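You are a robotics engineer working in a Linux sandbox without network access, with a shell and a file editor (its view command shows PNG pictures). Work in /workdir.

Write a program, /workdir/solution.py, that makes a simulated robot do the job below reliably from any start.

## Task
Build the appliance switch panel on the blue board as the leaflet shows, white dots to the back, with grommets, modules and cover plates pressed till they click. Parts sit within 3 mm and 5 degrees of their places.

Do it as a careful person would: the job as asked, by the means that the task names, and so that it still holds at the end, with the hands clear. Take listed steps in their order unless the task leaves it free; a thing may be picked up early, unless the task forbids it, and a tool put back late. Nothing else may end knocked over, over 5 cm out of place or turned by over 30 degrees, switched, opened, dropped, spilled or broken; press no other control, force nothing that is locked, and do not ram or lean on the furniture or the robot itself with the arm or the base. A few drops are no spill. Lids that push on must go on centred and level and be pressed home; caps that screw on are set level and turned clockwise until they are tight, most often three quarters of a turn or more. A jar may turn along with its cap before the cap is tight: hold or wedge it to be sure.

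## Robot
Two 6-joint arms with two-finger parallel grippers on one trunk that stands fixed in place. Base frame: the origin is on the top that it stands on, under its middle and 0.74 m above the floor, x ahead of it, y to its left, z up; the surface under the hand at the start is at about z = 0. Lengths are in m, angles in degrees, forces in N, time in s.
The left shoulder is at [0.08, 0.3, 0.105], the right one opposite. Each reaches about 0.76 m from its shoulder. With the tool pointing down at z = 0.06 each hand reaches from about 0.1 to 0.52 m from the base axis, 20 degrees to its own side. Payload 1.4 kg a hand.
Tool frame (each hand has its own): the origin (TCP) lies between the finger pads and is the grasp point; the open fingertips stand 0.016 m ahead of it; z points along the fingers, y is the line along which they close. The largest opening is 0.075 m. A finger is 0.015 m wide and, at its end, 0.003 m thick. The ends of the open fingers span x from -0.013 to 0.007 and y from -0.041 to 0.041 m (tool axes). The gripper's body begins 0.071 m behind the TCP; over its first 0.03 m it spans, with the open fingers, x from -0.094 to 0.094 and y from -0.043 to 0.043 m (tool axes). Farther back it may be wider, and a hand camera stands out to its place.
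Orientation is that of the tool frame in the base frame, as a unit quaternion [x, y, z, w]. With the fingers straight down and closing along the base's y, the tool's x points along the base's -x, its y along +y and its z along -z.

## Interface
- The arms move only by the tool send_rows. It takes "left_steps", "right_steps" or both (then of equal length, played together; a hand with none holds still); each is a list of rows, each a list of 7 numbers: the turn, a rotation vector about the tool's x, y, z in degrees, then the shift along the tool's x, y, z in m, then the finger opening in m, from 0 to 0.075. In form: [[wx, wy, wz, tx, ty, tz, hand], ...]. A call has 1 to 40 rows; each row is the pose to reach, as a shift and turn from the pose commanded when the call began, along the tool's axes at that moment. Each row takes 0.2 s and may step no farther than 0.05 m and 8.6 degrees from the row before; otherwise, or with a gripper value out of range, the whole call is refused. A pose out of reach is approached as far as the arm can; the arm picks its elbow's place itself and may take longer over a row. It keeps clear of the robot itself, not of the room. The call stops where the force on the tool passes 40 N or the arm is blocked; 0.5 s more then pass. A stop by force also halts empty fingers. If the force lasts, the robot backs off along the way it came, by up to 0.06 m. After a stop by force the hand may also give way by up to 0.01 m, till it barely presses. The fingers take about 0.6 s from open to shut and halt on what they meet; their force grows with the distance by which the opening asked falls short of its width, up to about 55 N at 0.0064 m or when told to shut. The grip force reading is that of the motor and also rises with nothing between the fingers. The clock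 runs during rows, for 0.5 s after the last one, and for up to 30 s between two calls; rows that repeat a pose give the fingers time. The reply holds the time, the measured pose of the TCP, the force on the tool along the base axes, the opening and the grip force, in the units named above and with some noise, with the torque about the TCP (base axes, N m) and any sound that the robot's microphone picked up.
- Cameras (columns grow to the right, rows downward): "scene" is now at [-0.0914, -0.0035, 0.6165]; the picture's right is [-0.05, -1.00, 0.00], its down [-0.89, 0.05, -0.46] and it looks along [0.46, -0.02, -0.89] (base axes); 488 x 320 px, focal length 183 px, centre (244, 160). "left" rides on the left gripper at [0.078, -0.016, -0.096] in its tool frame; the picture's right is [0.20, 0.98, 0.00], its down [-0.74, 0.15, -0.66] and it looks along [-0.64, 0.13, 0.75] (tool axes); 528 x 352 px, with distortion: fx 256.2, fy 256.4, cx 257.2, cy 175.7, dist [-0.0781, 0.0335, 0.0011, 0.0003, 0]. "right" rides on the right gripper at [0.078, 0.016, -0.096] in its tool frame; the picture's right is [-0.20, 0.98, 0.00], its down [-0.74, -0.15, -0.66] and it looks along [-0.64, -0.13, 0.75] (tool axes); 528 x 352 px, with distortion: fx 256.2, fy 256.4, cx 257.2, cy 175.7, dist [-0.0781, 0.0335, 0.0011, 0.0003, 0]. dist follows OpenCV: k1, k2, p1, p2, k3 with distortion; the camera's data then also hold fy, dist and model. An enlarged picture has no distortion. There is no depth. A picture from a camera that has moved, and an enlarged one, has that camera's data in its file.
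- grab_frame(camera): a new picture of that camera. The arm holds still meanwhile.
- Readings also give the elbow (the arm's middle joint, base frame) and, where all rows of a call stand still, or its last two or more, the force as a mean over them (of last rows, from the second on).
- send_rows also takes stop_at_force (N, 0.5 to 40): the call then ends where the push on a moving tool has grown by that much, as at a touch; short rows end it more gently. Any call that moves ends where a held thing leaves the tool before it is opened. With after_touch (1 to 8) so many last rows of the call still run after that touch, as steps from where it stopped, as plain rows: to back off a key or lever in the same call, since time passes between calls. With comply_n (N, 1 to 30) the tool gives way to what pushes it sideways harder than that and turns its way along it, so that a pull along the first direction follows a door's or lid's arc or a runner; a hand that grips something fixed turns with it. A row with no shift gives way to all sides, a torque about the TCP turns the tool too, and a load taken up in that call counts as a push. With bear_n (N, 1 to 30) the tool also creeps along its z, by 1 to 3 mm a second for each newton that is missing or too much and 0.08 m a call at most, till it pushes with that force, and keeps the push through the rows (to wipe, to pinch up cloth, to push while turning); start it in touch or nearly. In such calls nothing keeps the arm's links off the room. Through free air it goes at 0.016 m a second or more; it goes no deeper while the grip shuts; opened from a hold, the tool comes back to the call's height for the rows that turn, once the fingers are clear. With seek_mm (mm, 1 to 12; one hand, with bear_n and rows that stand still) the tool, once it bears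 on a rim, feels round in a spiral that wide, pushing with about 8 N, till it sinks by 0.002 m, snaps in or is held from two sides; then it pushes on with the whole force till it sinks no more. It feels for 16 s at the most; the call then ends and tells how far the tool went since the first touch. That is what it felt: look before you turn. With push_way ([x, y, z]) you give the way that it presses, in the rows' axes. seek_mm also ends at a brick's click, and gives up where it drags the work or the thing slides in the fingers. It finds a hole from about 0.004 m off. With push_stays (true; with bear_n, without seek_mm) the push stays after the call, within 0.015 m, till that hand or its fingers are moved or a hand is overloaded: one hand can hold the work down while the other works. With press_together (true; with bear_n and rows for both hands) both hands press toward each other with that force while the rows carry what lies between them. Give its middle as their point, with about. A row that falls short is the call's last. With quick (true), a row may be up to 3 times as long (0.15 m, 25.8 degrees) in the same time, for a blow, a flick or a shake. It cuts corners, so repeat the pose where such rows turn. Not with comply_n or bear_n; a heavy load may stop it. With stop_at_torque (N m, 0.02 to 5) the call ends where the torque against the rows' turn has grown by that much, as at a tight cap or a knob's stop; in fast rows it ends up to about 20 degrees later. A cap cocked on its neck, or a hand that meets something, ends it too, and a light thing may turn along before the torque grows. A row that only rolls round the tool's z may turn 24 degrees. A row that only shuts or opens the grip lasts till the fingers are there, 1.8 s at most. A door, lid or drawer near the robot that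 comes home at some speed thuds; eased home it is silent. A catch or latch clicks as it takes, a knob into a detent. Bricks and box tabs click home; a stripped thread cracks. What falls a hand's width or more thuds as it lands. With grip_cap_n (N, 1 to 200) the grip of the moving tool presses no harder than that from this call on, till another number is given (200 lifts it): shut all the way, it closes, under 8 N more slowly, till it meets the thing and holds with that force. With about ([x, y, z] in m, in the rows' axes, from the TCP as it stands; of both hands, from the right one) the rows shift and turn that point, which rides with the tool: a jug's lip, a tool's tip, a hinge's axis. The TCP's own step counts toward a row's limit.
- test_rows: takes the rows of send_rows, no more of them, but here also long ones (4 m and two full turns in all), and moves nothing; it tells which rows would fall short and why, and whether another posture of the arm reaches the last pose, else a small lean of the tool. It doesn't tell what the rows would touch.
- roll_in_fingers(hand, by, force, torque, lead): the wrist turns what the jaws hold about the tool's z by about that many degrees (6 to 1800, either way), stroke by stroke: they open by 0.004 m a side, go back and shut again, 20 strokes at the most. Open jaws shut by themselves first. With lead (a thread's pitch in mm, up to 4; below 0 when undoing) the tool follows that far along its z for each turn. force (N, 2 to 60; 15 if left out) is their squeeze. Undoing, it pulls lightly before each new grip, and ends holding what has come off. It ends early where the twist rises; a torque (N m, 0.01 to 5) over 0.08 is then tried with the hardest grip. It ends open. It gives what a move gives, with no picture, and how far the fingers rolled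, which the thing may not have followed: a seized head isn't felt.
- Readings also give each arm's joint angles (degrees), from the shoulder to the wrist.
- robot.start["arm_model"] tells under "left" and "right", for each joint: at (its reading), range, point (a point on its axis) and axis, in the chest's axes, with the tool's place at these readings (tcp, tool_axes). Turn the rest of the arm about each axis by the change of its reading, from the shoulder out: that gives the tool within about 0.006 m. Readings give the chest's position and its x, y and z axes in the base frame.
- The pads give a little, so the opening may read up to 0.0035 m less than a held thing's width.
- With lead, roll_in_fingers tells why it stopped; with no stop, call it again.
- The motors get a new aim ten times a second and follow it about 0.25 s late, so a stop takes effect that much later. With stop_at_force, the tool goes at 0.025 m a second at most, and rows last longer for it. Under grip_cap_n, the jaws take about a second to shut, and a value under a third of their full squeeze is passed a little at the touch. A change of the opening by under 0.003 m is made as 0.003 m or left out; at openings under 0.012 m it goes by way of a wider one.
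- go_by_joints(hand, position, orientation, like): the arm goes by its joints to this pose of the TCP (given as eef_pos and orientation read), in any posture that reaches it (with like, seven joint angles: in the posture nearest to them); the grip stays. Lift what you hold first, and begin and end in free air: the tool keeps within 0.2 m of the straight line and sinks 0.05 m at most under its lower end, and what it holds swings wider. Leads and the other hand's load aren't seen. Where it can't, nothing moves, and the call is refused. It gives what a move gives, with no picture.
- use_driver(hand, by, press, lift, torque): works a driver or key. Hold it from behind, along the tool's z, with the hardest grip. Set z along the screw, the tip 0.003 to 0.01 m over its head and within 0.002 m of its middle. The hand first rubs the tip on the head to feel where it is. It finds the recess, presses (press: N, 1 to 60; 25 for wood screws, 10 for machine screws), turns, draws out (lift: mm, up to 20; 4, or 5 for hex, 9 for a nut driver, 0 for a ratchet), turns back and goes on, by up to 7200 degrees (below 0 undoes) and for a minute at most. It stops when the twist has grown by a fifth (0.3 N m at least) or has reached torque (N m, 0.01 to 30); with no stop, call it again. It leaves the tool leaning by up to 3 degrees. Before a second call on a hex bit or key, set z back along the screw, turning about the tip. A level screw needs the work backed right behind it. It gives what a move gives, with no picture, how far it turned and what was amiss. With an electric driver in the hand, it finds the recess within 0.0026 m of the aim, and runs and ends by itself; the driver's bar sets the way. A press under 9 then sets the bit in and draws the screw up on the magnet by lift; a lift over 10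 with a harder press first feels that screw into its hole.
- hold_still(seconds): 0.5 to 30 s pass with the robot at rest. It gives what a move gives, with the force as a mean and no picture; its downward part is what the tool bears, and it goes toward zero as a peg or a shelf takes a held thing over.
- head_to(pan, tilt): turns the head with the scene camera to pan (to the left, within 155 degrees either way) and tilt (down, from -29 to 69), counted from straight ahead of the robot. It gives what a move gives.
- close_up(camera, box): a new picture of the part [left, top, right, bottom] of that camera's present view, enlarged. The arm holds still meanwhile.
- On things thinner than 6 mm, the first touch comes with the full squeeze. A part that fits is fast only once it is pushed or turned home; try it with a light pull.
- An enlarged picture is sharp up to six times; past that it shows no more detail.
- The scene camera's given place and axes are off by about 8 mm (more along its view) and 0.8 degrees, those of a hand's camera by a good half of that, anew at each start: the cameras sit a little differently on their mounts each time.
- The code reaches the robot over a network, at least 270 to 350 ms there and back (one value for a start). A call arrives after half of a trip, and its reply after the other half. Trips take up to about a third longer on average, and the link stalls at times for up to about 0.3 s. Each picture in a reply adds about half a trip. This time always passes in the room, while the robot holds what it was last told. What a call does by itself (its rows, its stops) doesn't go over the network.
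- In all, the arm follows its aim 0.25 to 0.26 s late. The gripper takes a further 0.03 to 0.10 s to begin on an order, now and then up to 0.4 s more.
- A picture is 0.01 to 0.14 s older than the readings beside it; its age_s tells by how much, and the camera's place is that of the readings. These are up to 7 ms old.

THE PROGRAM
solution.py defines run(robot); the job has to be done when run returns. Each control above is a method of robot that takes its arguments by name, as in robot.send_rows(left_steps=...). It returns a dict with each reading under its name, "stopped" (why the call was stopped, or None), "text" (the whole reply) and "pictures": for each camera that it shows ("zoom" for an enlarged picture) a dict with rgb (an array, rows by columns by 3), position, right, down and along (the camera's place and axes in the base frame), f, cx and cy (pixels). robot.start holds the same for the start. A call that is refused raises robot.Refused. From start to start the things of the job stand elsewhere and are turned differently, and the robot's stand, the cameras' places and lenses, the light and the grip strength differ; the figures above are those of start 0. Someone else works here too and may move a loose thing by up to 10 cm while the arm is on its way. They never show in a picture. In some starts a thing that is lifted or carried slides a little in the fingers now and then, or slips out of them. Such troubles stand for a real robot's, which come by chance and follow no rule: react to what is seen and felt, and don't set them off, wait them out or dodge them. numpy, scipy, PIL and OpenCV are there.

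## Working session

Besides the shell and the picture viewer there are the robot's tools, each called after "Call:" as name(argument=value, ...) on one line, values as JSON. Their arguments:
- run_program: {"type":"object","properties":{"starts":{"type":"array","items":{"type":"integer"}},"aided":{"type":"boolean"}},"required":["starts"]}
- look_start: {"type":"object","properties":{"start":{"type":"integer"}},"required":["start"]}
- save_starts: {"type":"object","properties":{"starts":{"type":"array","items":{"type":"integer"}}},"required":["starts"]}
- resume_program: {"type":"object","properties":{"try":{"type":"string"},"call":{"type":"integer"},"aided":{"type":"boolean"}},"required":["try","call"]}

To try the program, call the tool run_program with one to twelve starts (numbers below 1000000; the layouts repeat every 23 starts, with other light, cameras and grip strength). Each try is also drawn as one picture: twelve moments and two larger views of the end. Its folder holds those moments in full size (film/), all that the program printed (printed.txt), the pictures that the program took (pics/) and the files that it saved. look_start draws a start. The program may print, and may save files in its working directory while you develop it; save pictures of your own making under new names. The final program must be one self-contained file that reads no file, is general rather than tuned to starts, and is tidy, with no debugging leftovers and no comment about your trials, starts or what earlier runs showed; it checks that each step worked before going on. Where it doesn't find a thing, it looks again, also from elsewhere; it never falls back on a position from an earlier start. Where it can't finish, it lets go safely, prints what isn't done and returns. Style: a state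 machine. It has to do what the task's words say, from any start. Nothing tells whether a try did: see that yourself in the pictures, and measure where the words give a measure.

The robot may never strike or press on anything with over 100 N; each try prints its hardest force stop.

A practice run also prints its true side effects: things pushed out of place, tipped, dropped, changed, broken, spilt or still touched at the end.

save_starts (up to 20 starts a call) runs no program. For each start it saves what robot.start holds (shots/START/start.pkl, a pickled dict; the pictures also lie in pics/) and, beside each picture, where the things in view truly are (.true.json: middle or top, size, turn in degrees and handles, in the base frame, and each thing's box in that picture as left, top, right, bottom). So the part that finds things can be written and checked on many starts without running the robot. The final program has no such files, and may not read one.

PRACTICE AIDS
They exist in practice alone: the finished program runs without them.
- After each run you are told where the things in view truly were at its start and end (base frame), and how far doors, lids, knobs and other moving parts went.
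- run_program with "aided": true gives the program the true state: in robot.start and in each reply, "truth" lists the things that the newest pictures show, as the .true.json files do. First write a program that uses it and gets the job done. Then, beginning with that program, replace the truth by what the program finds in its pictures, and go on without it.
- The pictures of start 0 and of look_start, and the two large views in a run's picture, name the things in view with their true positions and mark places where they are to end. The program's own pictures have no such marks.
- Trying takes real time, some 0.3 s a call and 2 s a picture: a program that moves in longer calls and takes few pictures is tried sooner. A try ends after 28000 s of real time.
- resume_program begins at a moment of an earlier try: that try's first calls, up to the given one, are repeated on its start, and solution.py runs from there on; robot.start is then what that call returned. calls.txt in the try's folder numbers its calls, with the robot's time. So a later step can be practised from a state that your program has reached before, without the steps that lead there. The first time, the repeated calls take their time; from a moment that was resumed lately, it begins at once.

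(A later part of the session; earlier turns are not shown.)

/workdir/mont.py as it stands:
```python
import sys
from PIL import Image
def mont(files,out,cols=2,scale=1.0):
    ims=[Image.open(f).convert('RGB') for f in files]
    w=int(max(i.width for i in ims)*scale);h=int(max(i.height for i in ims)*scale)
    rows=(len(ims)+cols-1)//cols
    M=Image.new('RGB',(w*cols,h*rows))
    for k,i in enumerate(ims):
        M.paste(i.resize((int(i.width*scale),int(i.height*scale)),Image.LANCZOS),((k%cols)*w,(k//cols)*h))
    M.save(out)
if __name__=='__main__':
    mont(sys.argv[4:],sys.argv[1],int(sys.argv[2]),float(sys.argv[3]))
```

```bash
cd /workdir; cat > dev/mot0.py <<'EOF'
import numpy as np, pickle
from scipy.spatial.transform import Rotation as Rot
def wrap(a): return (a+180)%360-180
def down(yaw,tilt=(0,0,0)):
    c,s=np.cos(np.radians(yaw)),np.sin(np.radians(yaw))
    return Rot.from_rotvec(np.radians(tilt)).as_matrix()@np.array([[c,s,0],[s,-c,0],[0,0,-1.]])
LOG=[]
class Arm:
    def __init__(s,robot,side):
        s.robot=robot;s.side=side;s.r=robot.start
        s.base=np.array([0.06,0.3 if side=='left' else -0.3,0])
        s.pc,s.Rc=s.p.copy(),s.R.copy()
        s.open=s.r[side+'_opening']
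    p=property(lambda s:np.array(s.r[s.side+'_eef_pos']))
    R=property(lambda s:Rot.from_quat(s.r[s.side+'_orientation']).as_matrix())
    q=property(lambda s:np.array(s.r[s.side+'_joint angles']))
    def cyl(s,p,R):
        d=p-s.base;th=np.degrees(np.arctan2(d[1],d[0]))
        Rl=Rot.from_euler('z',-th,degrees=True).as_matrix()@R
        z=Rl[:,2];ax=np.cross([0,0,-1],z);n=np.linalg.norm(ax)
        t=ax/(n+1e-12)*np.arctan2(n,-z[2])
        R0=Rot.from_rotvec(-t).as_matrix()@Rl
        return np.array([np.hypot(d[0],d[1]),th,p[2],wrap(np.degrees(np.arctan2(R0[1,0],R0[0,0]))-180),*np.degrees(t[:2])])
    def uncyl(s,c):
        Rz=Rot.from_euler('z',c[1],degrees=True).as_matrix()
        return s.base+Rz@[c[0],0,c[2]],Rz@down(c[3]+180,(c[4],c[5],0))
    def send(s,poses,opening=None,**k):
        if opening is not None: s.open=opening
        for i in range(0,len(poses),40):
            rows=[[*map(float,np.degrees(Rot.from_matrix(s.Rc.T@R).as_rotvec())),*map(float,s.Rc.T@(p-s.pc)),float(s.open)] for p,R in poses[i:i+40]]
            s.r=s.robot.send_rows(**{s.side+'_steps':rows},**k)
            s.pc,s.Rc=poses[i:i+40][-1]
            LOG.append(('move',s.side,s.pc,s.Rc,k,{a:b for a,b in s.r.items() if a!='pictures'}))
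            if s.r['stopped']:
                print('STOP',s.r['stopped'])
                s.pc,s.Rc=s.p.copy(),s.R.copy();break
        return s.r
    def cmd(s,p,R,opening=None,step=0.035,hold=0,**k):
        a,b=s.cyl(s.pc,s.Rc),s.cyl(np.array(p),R)
        n=1
        while True:
            P=[s.uncyl(a+(b-a)*i/n) for i in range(n+1)]
            if all(np.linalg.norm(P[i+1][0]-P[i][0])<=step and Rot.from_matrix(P[i][1].T@P[i+1][1]).magnitude()<np.radians(8) for i in range(n)):break
            n+=1
        return s.send(P[1:]+[P[-1]]*hold,opening,**k)
    def go(s,p,R,opening=None,it=1,**k):
        for i in range(it):
            s.cmd(s.pc+np.array(p)-s.p,R@s.R.T@s.Rc if i or np.linalg.norm(p-s.p)<0.03 and Rot.from_matrix(R@s.R.T).magnitude()<0.2 else R,opening,**k)
    def pic(s,box=None,cam=None,tag=''):
        cam=cam or s.side
        r=s.robot.grab_frame(camera=cam) if box is None else s.robot.close_up(camera=cam,box=[int(b) for b in box])
        p=r['pictures'][cam if box is None else 'zoom']
        LOG.append(('pic',cam,tag,p,{a:b for a,b in s.r.items() if a!='pictures'},r.get('truth')))
        return p
def proj(p,X):
    d=np.array(X)-p['position']
    z=d@p['along']
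    return p['cx']+p['f']*(d@p['right'])/z,p['cy']+p['f']*(d@p['down'])/z
def save(robot):
    pickle.dump((robot.start,LOG),open('log.pkl','wb'))
EOF
cat > solution.py <<'EOF'
import sys; sys.path.insert(0,'/workdir/dev')
from mot0 import *
def run(robot):
    A=Arm(robot,'right')
    try:
        print(robot.start['truth'][0] if isinstance(robot.start['truth'],list) else robot.start['truth'])
        robot.head_to(pan=-20,tilt=50)
        A.go([0.33,-0.25,0.16],down(200))
        A.go([0.323,-0.138,0.13],down(270),it=2)
        print(A.p,A.q)
        A.pic(); A.pic([0,0,528,352]); 
        sp=A.pic(cam='scene');u,v=proj(sp,A.p+[0,0,0.04]);A.pic([u-60,v-40,u+60,v+40],cam='scene')
        A.go([0.323,-0.138,0.13],down(210),it=2)
        A.pic();A.pic([u-60,v-40,u+60,v+40],cam='scene')
        A.go([0.323,-0.138,0.13],down(140),it=2)
        A.pic();A.pic([u-60,v-40,u+60,v+40],cam='scene')
        A.go([0.323,-0.138,0.13],down(270),it=2,opening=0.03)
        A.pic()
        A.go([0.323,-0.138,0.13],down(270),it=1,opening=0.0,hold=4)
        A.pic()
        print(A.r['text'])
    finally: save(robot)
EOF
```

```text
(no output)
```

Call:
run_program(starts=[0], aided=true)

```text
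start 0: the program ran to its end; ended at 27 s after 21 calls; force stops 0; side effects: none; picture: runs/006_start0/film.png
truly, at the start (base frame, m): blue mounting board middle [0.323, -0.138, 0.033], turned -93.0 degrees; grid yoke middle [0.131, 0.005, 0.004], turned -109.0 degrees; grid yoke middle [0.287, 0.116, 0.004], turned -114.0 degrees; brown fuse carrier middle [0.158, -0.27, 0.011], turned -90.0 degrees; black fuse carrier middle [0.151, -0.201, 0.011], turned -94.0 degrees; red fuse carrier middle [0.227, -0.284, 0.011], turned -89.0 degrees; brass cover plate middle [0.406, 0.078, 0.008], turned -84.0 degrees; cable grommet middle [0.5, -0.19, 0.008], turned -88.0 degrees; brass cover plate middle [0.496, 0.121, 0.008], turned -90.0 degrees; red switch module middle [0.401, -0.344, 0.019], turned -95.0 degrees; green switch module middle [0.293, -0.283, 0.019], turned -110.0 degrees; blue switch module middle [0.475, -0.418, 0.019], turned -118.0 degrees; yellow switch module middle [0.286, -0.397, 0.019], turned -88.0 degrees; grey blank module middle [0.405, -0.278, 0.018], turned -84.0 degrees; white fuse module middle [0.336, -0.347, 0.018], turned -92.0 degrees; white fuse module middle [0.373, -0.428, 0.018], turned -101.0 degrees
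truly, at the end (base frame, m): blue mounting board middle [0.323, -0.138, 0.033], turned -93.0 degrees; grid yoke middle [0.131, 0.005, 0.004], turned -109.0 degrees; grid yoke middle [0.287, 0.116, 0.004], turned -114.0 degrees; brown fuse carrier middle [0.158, -0.27, 0.011], turned -90.0 degrees; black fuse carrier middle [0.151, -0.201, 0.011], turned -94.0 degrees; red fuse carrier middle [0.227, -0.284, 0.011], turned -89.0 degrees; brass cover plate middle [0.406, 0.078, 0.008], turned -84.0 degrees; cable grommet middle [0.5, -0.19, 0.008], turned -88.0 degrees; brass cover plate middle [0.496, 0.121, 0.008], turned -90.0 degrees; red switch module middle [0.401, -0.344, 0.019], turned -95.0 degrees; green switch module middle [0.293, -0.283, 0.019], turned -110.0 degrees; blue switch module middle [0.475, -0.418, 0.019], turned -118.0 degrees; yellow switch module middle [0.286, -0.397, 0.019], turned -88.0 degrees; grey blank module middle [0.405, -0.278, 0.018], turned -84.0 degrees; white fuse module middle [0.336, -0.347, 0.018], turned -92.0 degrees; white fuse module middle [0.373, -0.428, 0.018], turned -101.0 degrees
{'name': 'blue mounting board', 'centre': [0.323, -0.138, 0.033], 'size': [0.2, 0.22, 0.066], 'yaw': -93.0, 'tilt': 0, 'foot_top_z': [0.0, 0.066]}
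[ 0.3227 -0.1377  0.1311] [ 38.1  13.3   0.   88.3  78.1  89.9 -51.8]
clock: 26.2
left_eef_pos: [0.3979, 0.2963, 0.1098]
left_orientation: [0.0, 1.0, -0.003, -0.01]
left_contact_force: [-0.1, -0.4, 0.1]
left_mean force: [-0.11, 0.03, -0.06]
left_wrist_torque: [0.01, 0.01, -0.01]
left_opening: 0.0749
left_grip_force: 0.1
left_joint angles: [0.4, 25.8, 0.0, 76.6, 78.8, 89.7, 0.4]
left_elbow: [0.1951, 0.299, 0.343]
right_eef_pos: [0.3225, -0.1382, 0.1297]
right_orientation: [0.708, -0.707, 0.001, 0.001]
right_contact_force: [1.8, 0.8, 0.1]
right_mean force: [0.85, 0.58, 0.43]
right_wrist_torque: [0.01, -0.03, -0.04]
right_opening: 0.0
right_grip_force: 37.5
right_joint angles: [38.2, 13.5, 0.0, 88.4, 78.2, 90.1, -51.9]
right_elbow: [0.1241, -0.2491, 0.362]
right joints allow a turn about the tool's z of: [180.0, -60.0]
chest position: [-0.0002, -0.0, 0.1051]
chest axes: [[1.0, 0.0, 0.0], [0.0, 1.0, 0.0], [0.0, 0.0, 1.0]]
head pan, tilt: [-20.0, 50.0]
```

```bash
cd /workdir; d=$(ls -d runs/*|tail -1); head -c 700 $d/printed.txt; python3 mont.py pics/m.png 3 1.2 $(ls $d/pics/*.png | tail -n +4 | grep -v scene)
```

```text
{'name': 'blue mounting board', 'centre': [0.323, -0.138, 0.033], 'size': [0.2, 0.22, 0.066], 'yaw': -93.0, 'tilt': 0, 'foot_top_z': [0.0, 0.066]}
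[ 0.3227 -0.1377  0.1311] [ 38.1  13.3   0.   88.3  78.1  89.9 -51.8]
clock: 26.2
left_eef_pos: [0.3979, 0.2963, 0.1098]
left_orientation: [0.0, 1.0, -0.003, -0.01]
left_contact_force: [-0.1, -0.4, 0.1]
left_mean force: [-0.11, 0.03, -0.06]
left_wrist_torque: [0.01, 0.01, -0.01]
left_opening: 0.0749
left_grip_force: 0.1
left_joint angles: [0.4, 25.8, 0.0, 76.6, 78.8, 89.7, 0.4]
left_elbow: [0.1951, 0.299, 0.343]
right_eef_pos: [0.3225, -0.1382, 0.1297]
right_orientation: [0.708, -0.707, 0.001, 0.001]
right_contact_force: [1.8, 0.8, 0.1]
right_mean
```

View /workdir/pics/m.png

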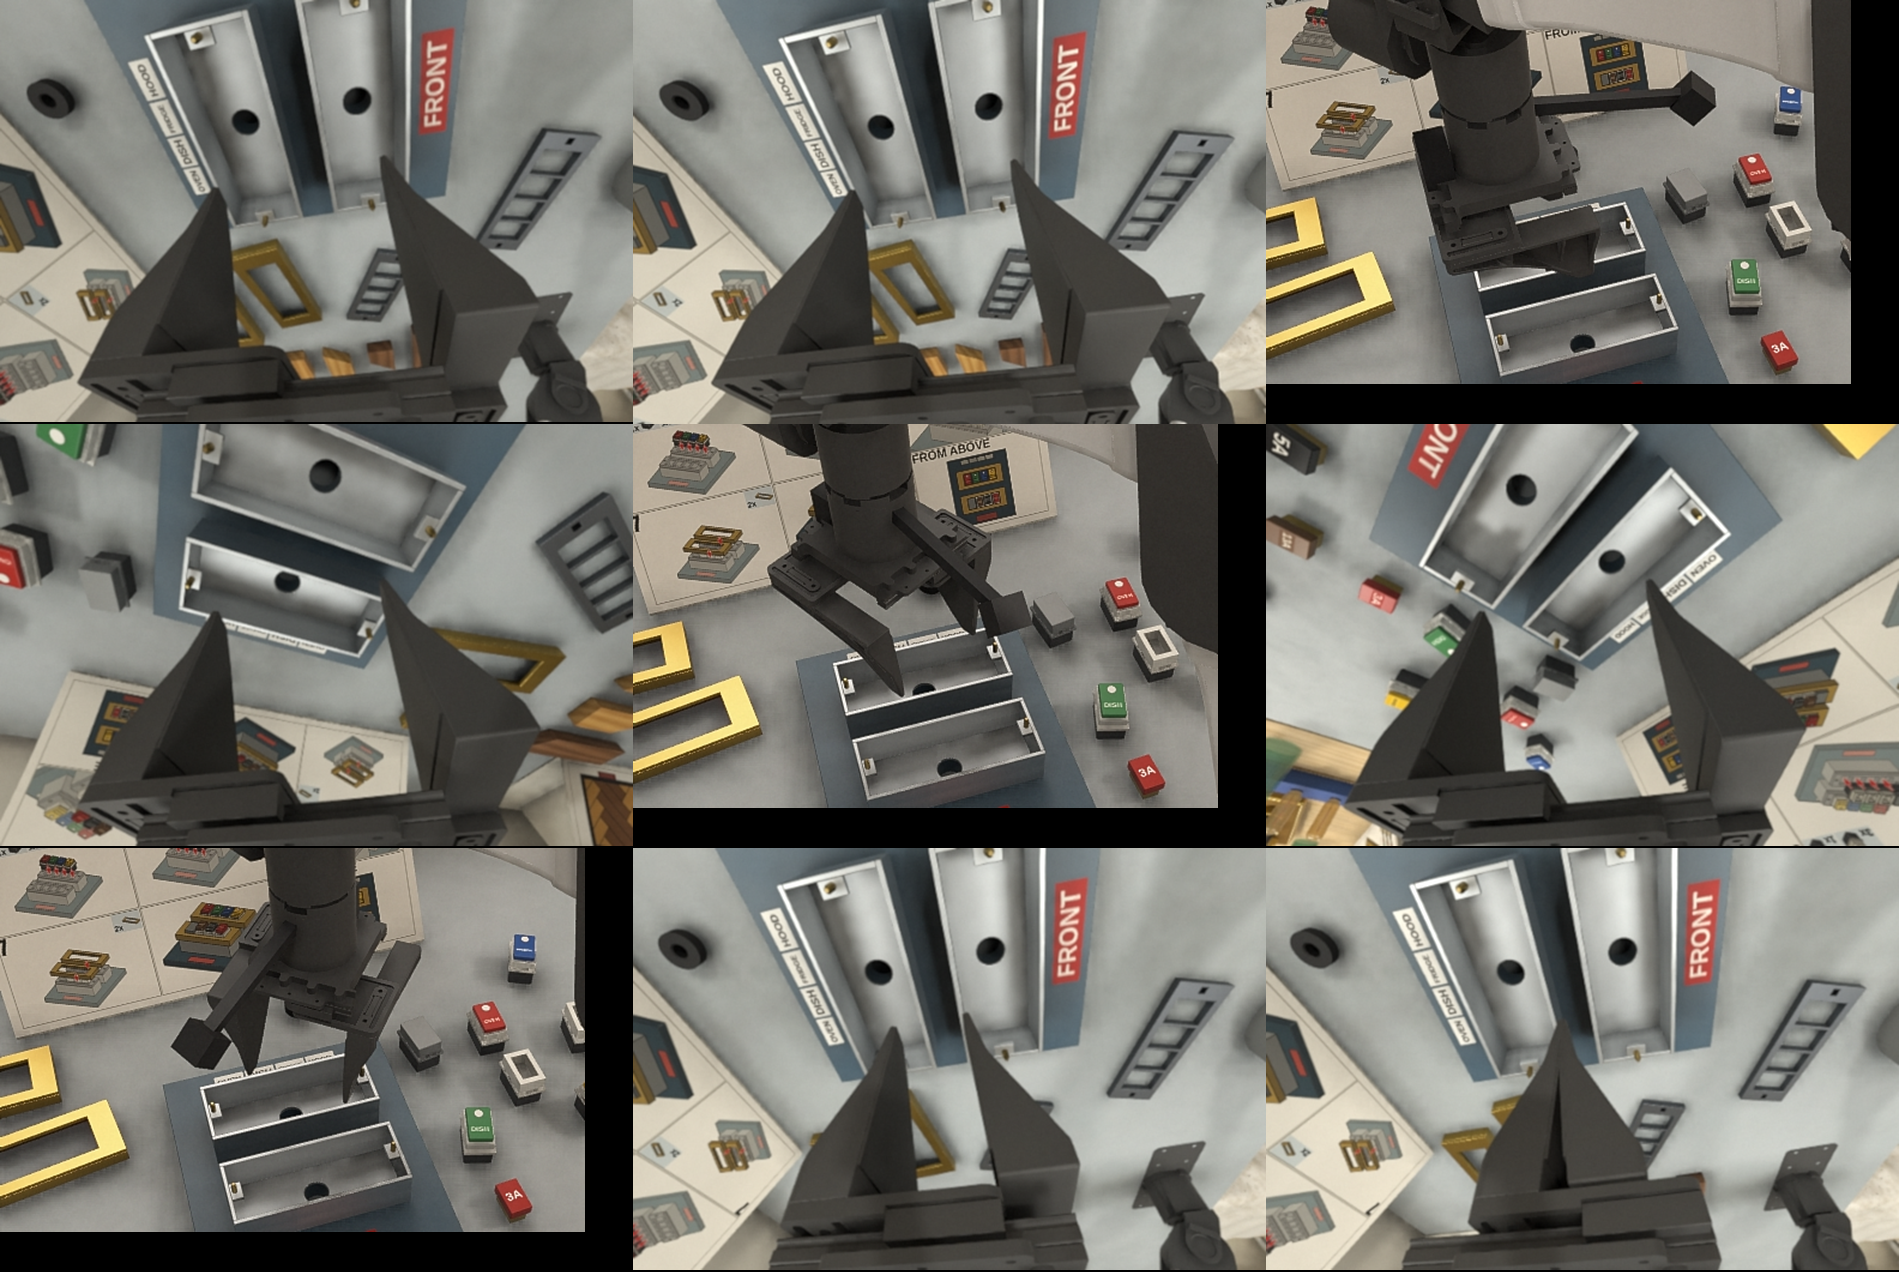

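```bash
cd /workdir; cat > solution.py <<'EOF'
import sys; sys.path.insert(0,'/workdir/dev')
from mot0 import *
def run(robot):
    A=Arm(robot,'right')
    def look(X,yaw,tag,z=0.075,h=60,pitch=0,back=0.0):
        R=down(yaw); R=R@Rot.from_euler('y',pitch,degrees=True).as_matrix()
        # line of sight 14 degrees above the picture's middle
        d=R@np.array([-0.44,-0.09,0.89]); c=R@np.array([0.078,0.016,-0.096])
        t=(z+c[2]-X[2])/-d[2]
        A.go(np.array(X)-d*t-c,R,it=2)
        p=A.pic(tag=tag+'_full');u,v=proj(p,X)
        u=np.clip(u,h*1.5,528-h*1.5);v=np.clip(v,h,352-h)
        A.pic([u-h*1.5,v-h,u+h*1.5,v+h],tag=tag)
    try:
        robot.head_to(pan=-20,tilt=50)
        look([0.401,-0.344,0.019],180,'red')
        look([0.401,-0.344,0.019],250,'red')
        look([0.401,-0.344,0.019],200,'red',pitch=-35)
        look([0.336,-0.347,0.018],180,'fuse')
        look([0.336,-0.347,0.018],250,'fuse')
        look([0.405,-0.278,0.018],130,'blank')
        look([0.5,-0.19,0.008],200,'grom',pitch=-35,z=0.05,h=45)
        look([0.227,-0.284,0.011],260,'car',z=0.06,h=45)
        look([0.227,-0.284,0.011],100,'car',z=0.06,h=45,pitch=-25)
        A.go([0.3,-0.25,0.14],down(200))
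        look([0.36,-0.14,0.05],210,'box',z=0.11,h=100)
        look([0.29,-0.136,0.05],270,'box',z=0.11,h=100)
        look([0.131,0.005,0.004],270,'yoke',z=0.08,h=100)
        look([0.131,0.005,0.004],200,'yoke',z=0.08,h=100)
        A.go([0.3,-0.05,0.14],down(230))
        look([0.406,0.078,0.008],240,'cover',z=0.10,h=100,pitch=-20)
        A.go([0.3,-0.25,0.14],down(200))
    finally: save(robot)
EOF
```

```text
(no output)
```

Call:
run_program(starts=[0])

```text
start 0: the program ran to its end; ended at 77 s after 60 calls; force stops 0; side effects: none; picture: runs/007_start0/film.png
truly, at the start (base frame, m): blue mounting board middle [0.323, -0.138, 0.033], turned -93.0 degrees; grid yoke middle [0.131, 0.005, 0.004], turned -109.0 degrees; grid yoke middle [0.287, 0.116, 0.004], turned -114.0 degrees; brown fuse carrier middle [0.158, -0.27, 0.011], turned -90.0 degrees; black fuse carrier middle [0.151, -0.201, 0.011], turned -94.0 degrees; red fuse carrier middle [0.227, -0.284, 0.011], turned -89.0 degrees; brass cover plate middle [0.406, 0.078, 0.008], turned -84.0 degrees; cable grommet middle [0.5, -0.19, 0.008], turned -88.0 degrees; brass cover plate middle [0.496, 0.121, 0.008], turned -90.0 degrees; red switch module middle [0.401, -0.344, 0.019], turned -95.0 degrees; green switch module middle [0.293, -0.283, 0.019], turned -110.0 degrees; blue switch module middle [0.475, -0.418, 0.019], turned -118.0 degrees; yellow switch module middle [0.286, -0.397, 0.019], turned -88.0 degrees; grey blank module middle [0.405, -0.278, 0.018], turned -84.0 degrees; white fuse module middle [0.336, -0.347, 0.018], turned -92.0 degrees; white fuse module middle [0.373, -0.428, 0.018], turned -101.0 degrees
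truly, at the end (base frame, m): blue mounting board middle [0.279, -0.154, 0.033], turned -110.0 degrees; grid yoke middle [0.131, 0.005, 0.004], turned -109.0 degrees; grid yoke middle [0.287, 0.116, 0.004], turned -114.0 degrees; brown fuse carrier middle [0.158, -0.27, 0.011], turned -90.0 degrees; black fuse carrier middle [0.132, -0.193, 0.011], turned -110.0 degrees; red fuse carrier middle [0.227, -0.284, 0.011], turned -89.0 degrees; brass cover plate middle [0.406, 0.078, 0.008], turned -84.0 degrees; cable grommet middle [0.5, -0.19, 0.008], turned -88.0 degrees; brass cover plate middle [0.496, 0.121, 0.008], turned -90.0 degrees; red switch module middle [0.401, -0.344, 0.019], turned -95.0 degrees; green switch module middle [0.293, -0.283, 0.019], turned -110.0 degrees; blue switch module middle [0.475, -0.418, 0.019], turned -118.0 degrees; yellow switch module middle [0.286, -0.397, 0.019], turned -88.0 degrees; grey blank module middle [0.405, -0.279, 0.018], turned -79.0 degrees; white fuse module middle [0.336, -0.347, 0.018], turned -92.0 degrees; white fuse module middle [0.373, -0.428, 0.018], turned -101.0 degrees
```

```bash
cd /workdir; d=$(ls -d runs/*|tail -1); head -c 700 $d/printed.txt; python3 mont.py pics/m.png 4 0.95 $(ls $d/pics/*zoom.png)
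```

```text
(no output)
```

View /workdir/pics/m.png

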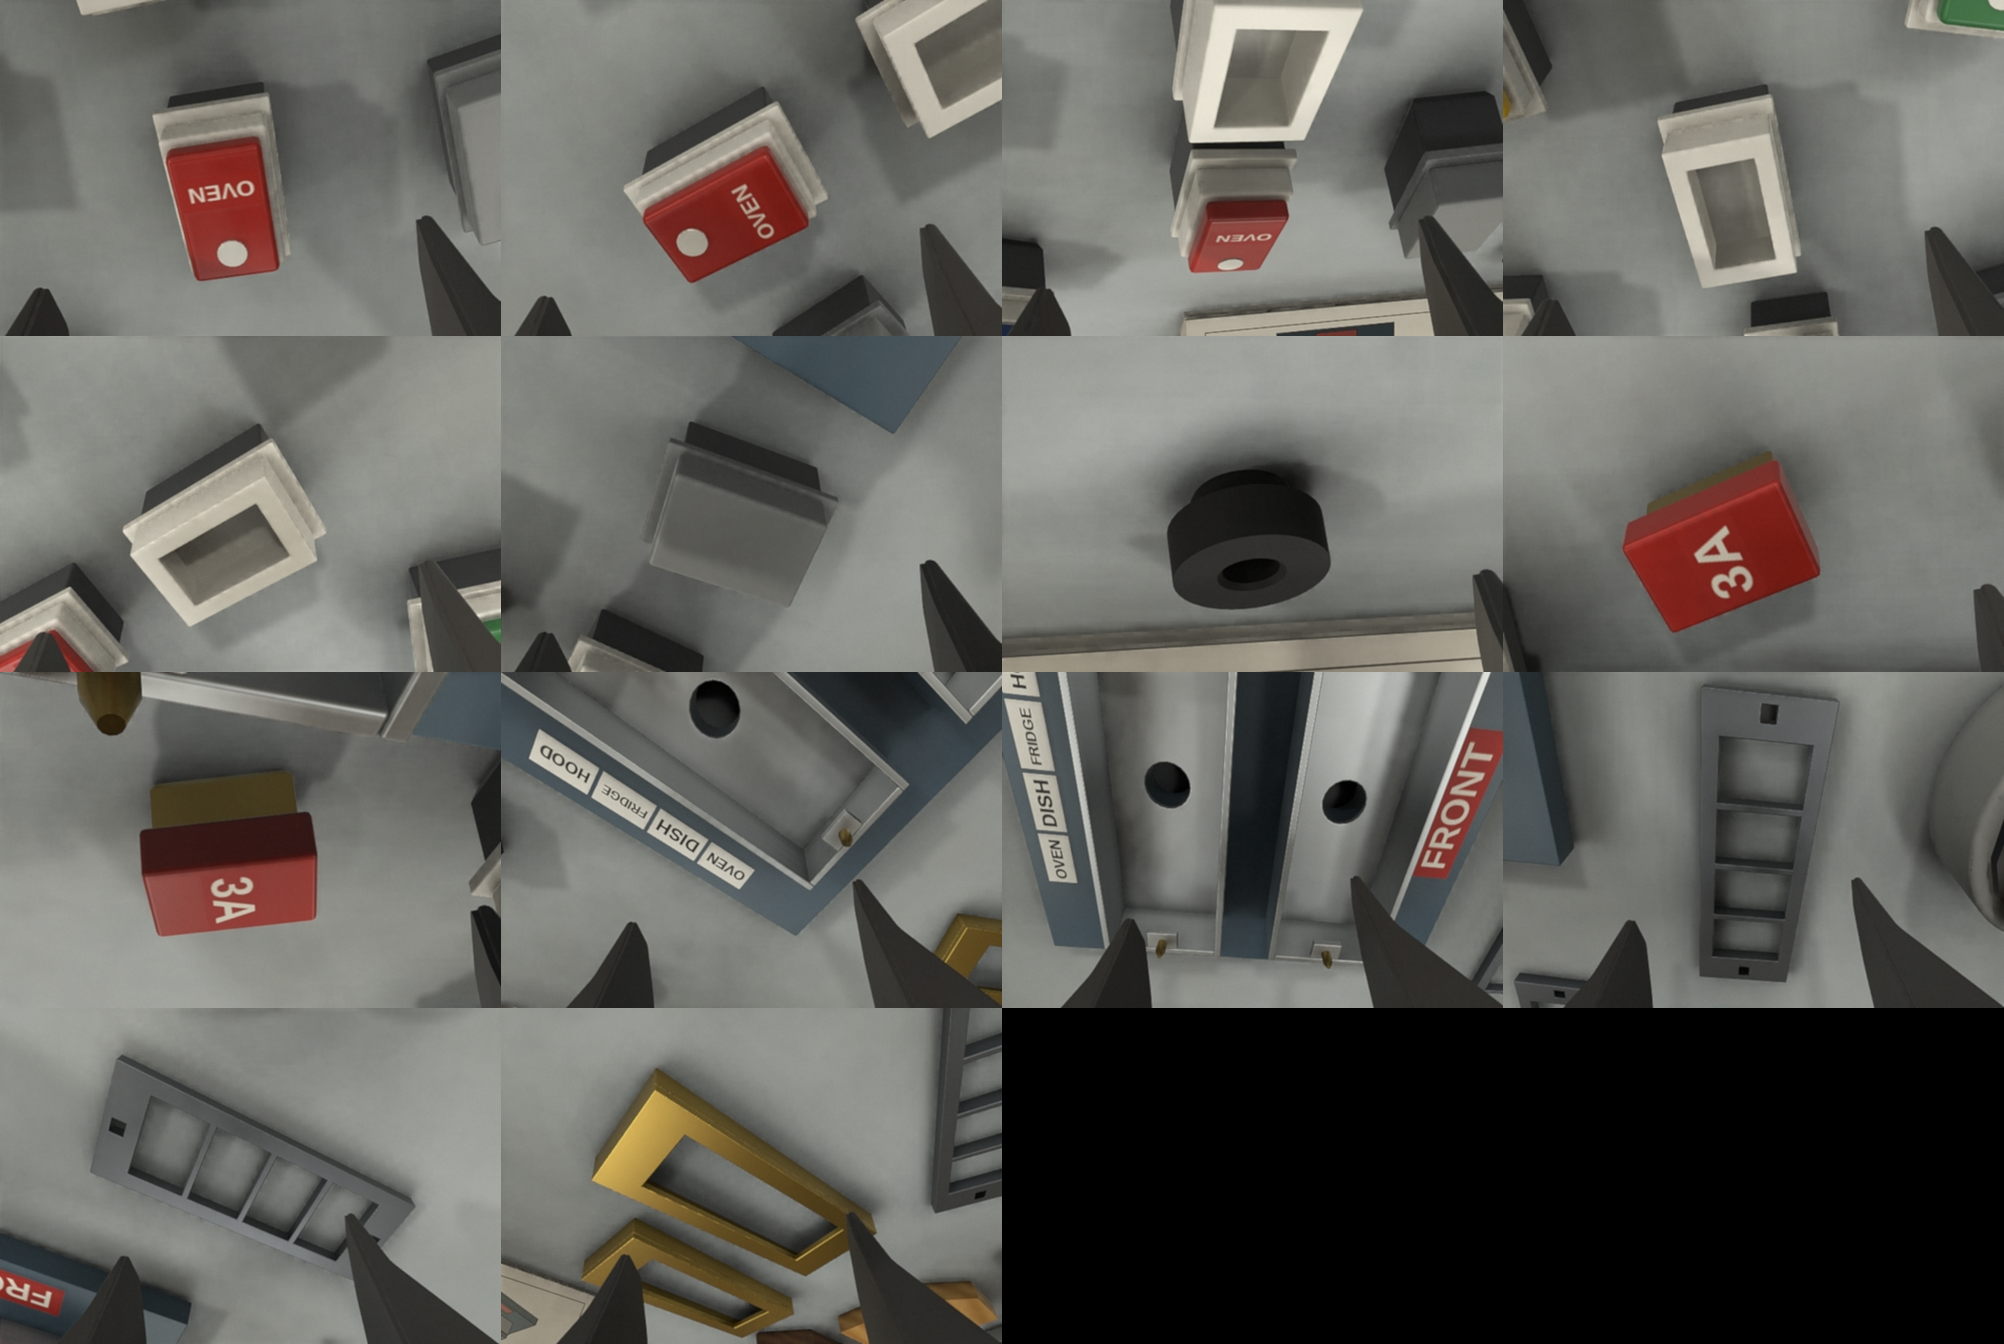

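```bash
cd /workdir; cat > solution.py <<'EOF'
import sys; sys.path.insert(0,'/workdir/dev')
from mot0 import *
def run(robot):
    A=Arm(robot,'right')
    def tiles(tag):
        A.pic([0,0,528,352],tag=tag+'_full')
        for b in ([30,0,270,160],[260,0,500,160],[150,60,390,220]): A.pic(b,tag=tag)
    try:
        robot.head_to(pan=0,tilt=50)
        A.go([0.33,-0.25,0.16],down(200))
        A.go([0.28,0.0,0.12],down(230),it=2)
        R=down(230)@Rot.from_euler('y',-50,degrees=True).as_matrix()
        for yaw in (180,270,150):
            A.go([0.25,-0.03,0.20],down(yaw,(0,-40,0)),it=2)
            sp=A.pic(cam='scene',tag='s');u,v=proj(sp,A.p-0.025*A.R[:,2]);A.pic([u-45,v-30,u+45,v+30],cam='scene',tag='finger_scene')
        A.go([0.22,-0.02,0.05+0.02],down(230),it=2)
        for o in (0.075,0.05,0.025,0.0):
            A.send([(A.pc,A.Rc)]*4,opening=o)
            A.pic([0,0,528,352],tag='finger_full')
            A.pic([140,90,380,250],tag='finger')
        A.pic([230,130,320,190],tag='finger')
        A.go([0.22,-0.02,0.14],down(230),opening=0.075)
        for p,yaw in (([0.323,-0.138,0.12],270),([0.36,-0.138,0.12],200),([0.29,-0.16,0.12],130),([0.33,-0.06,0.12],290),([0.42,-0.33,0.10],180),([0.37,-0.28,0.11],260),([0.36,-0.42,0.10],90),([0.19,-0.2,0.10],280),([0.2,0.04,0.10],250),([0.34,0.04,0.11],240)):
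            A.go(p,down(yaw),it=2); tiles('cal')
    finally: save(robot)
EOF
```

```text
(no output)
```

Call:
run_program(starts=[0])

```text
start 0: the program ran to its end; ended at 107 s after 92 calls; force stops 0; side effects: none; picture: runs/008_start0/film.png
truly, at the start (base frame, m): blue mounting board middle [0.323, -0.138, 0.033], turned -93.0 degrees; grid yoke middle [0.131, 0.005, 0.004], turned -109.0 degrees; grid yoke middle [0.287, 0.116, 0.004], turned -114.0 degrees; brown fuse carrier middle [0.158, -0.27, 0.011], turned -90.0 degrees; black fuse carrier middle [0.151, -0.201, 0.011], turned -94.0 degrees; red fuse carrier middle [0.227, -0.284, 0.011], turned -89.0 degrees; brass cover plate middle [0.406, 0.078, 0.008], turned -84.0 degrees; cable grommet middle [0.5, -0.19, 0.008], turned -88.0 degrees; brass cover plate middle [0.496, 0.121, 0.008], turned -90.0 degrees; red switch module middle [0.401, -0.344, 0.019], turned -95.0 degrees; green switch module middle [0.293, -0.283, 0.019], turned -110.0 degrees; blue switch module middle [0.475, -0.418, 0.019], turned -118.0 degrees; yellow switch module middle [0.286, -0.397, 0.019], turned -88.0 degrees; grey blank module middle [0.405, -0.278, 0.018], turned -84.0 degrees; white fuse module middle [0.336, -0.347, 0.018], turned -92.0 degrees; white fuse module middle [0.373, -0.428, 0.018], turned -101.0 degrees
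truly, at the end (base frame, m): blue mounting board middle [0.323, -0.138, 0.033], turned -93.0 degrees; grid yoke middle [0.131, 0.005, 0.004], turned -109.0 degrees; grid yoke middle [0.287, 0.116, 0.004], turned -114.0 degrees; black fuse carrier middle [0.151, -0.201, 0.011], turned -94.0 degrees; brass cover plate middle [0.406, 0.078, 0.008], turned -84.0 degrees; brass cover plate middle [0.496, 0.121, 0.008], turned -90.0 degrees; red switch module middle [0.401, -0.344, 0.019], turned -95.0 degrees; blue switch module middle [0.475, -0.418, 0.019], turned -118.0 degrees; yellow switch module middle [0.286, -0.397, 0.019], turned -88.0 degrees; white fuse module middle [0.336, -0.347, 0.018], turned -92.0 degrees; white fuse module middle [0.373, -0.428, 0.018], turned -101.0 degrees; white fuse module middle [0.327, -0.492, 0.018], turned -93.0 degrees; oak parquet block middle [0.37, 0.3, 0.009], turned -90.0 degrees; oak parquet block middle [0.44, 0.3, 0.009], turned -90.0 degrees; walnut parquet block middle [0.3, 0.3, 0.009], turned -90.0 degrees; walnut parquet block middle [0.51, 0.3, 0.009], turned -90.0 degrees
```

```bash
cd /workdir; d=$(ls -d runs/*|tail -1); head -c 700 $d/printed.txt; python3 mont.py pics/m.png 3 1.2 $(ls $d/pics/*zoom.png | sed -n '1,3p;4p;5p;7p;10p;11p;12p')
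```

```text
(no output)
```

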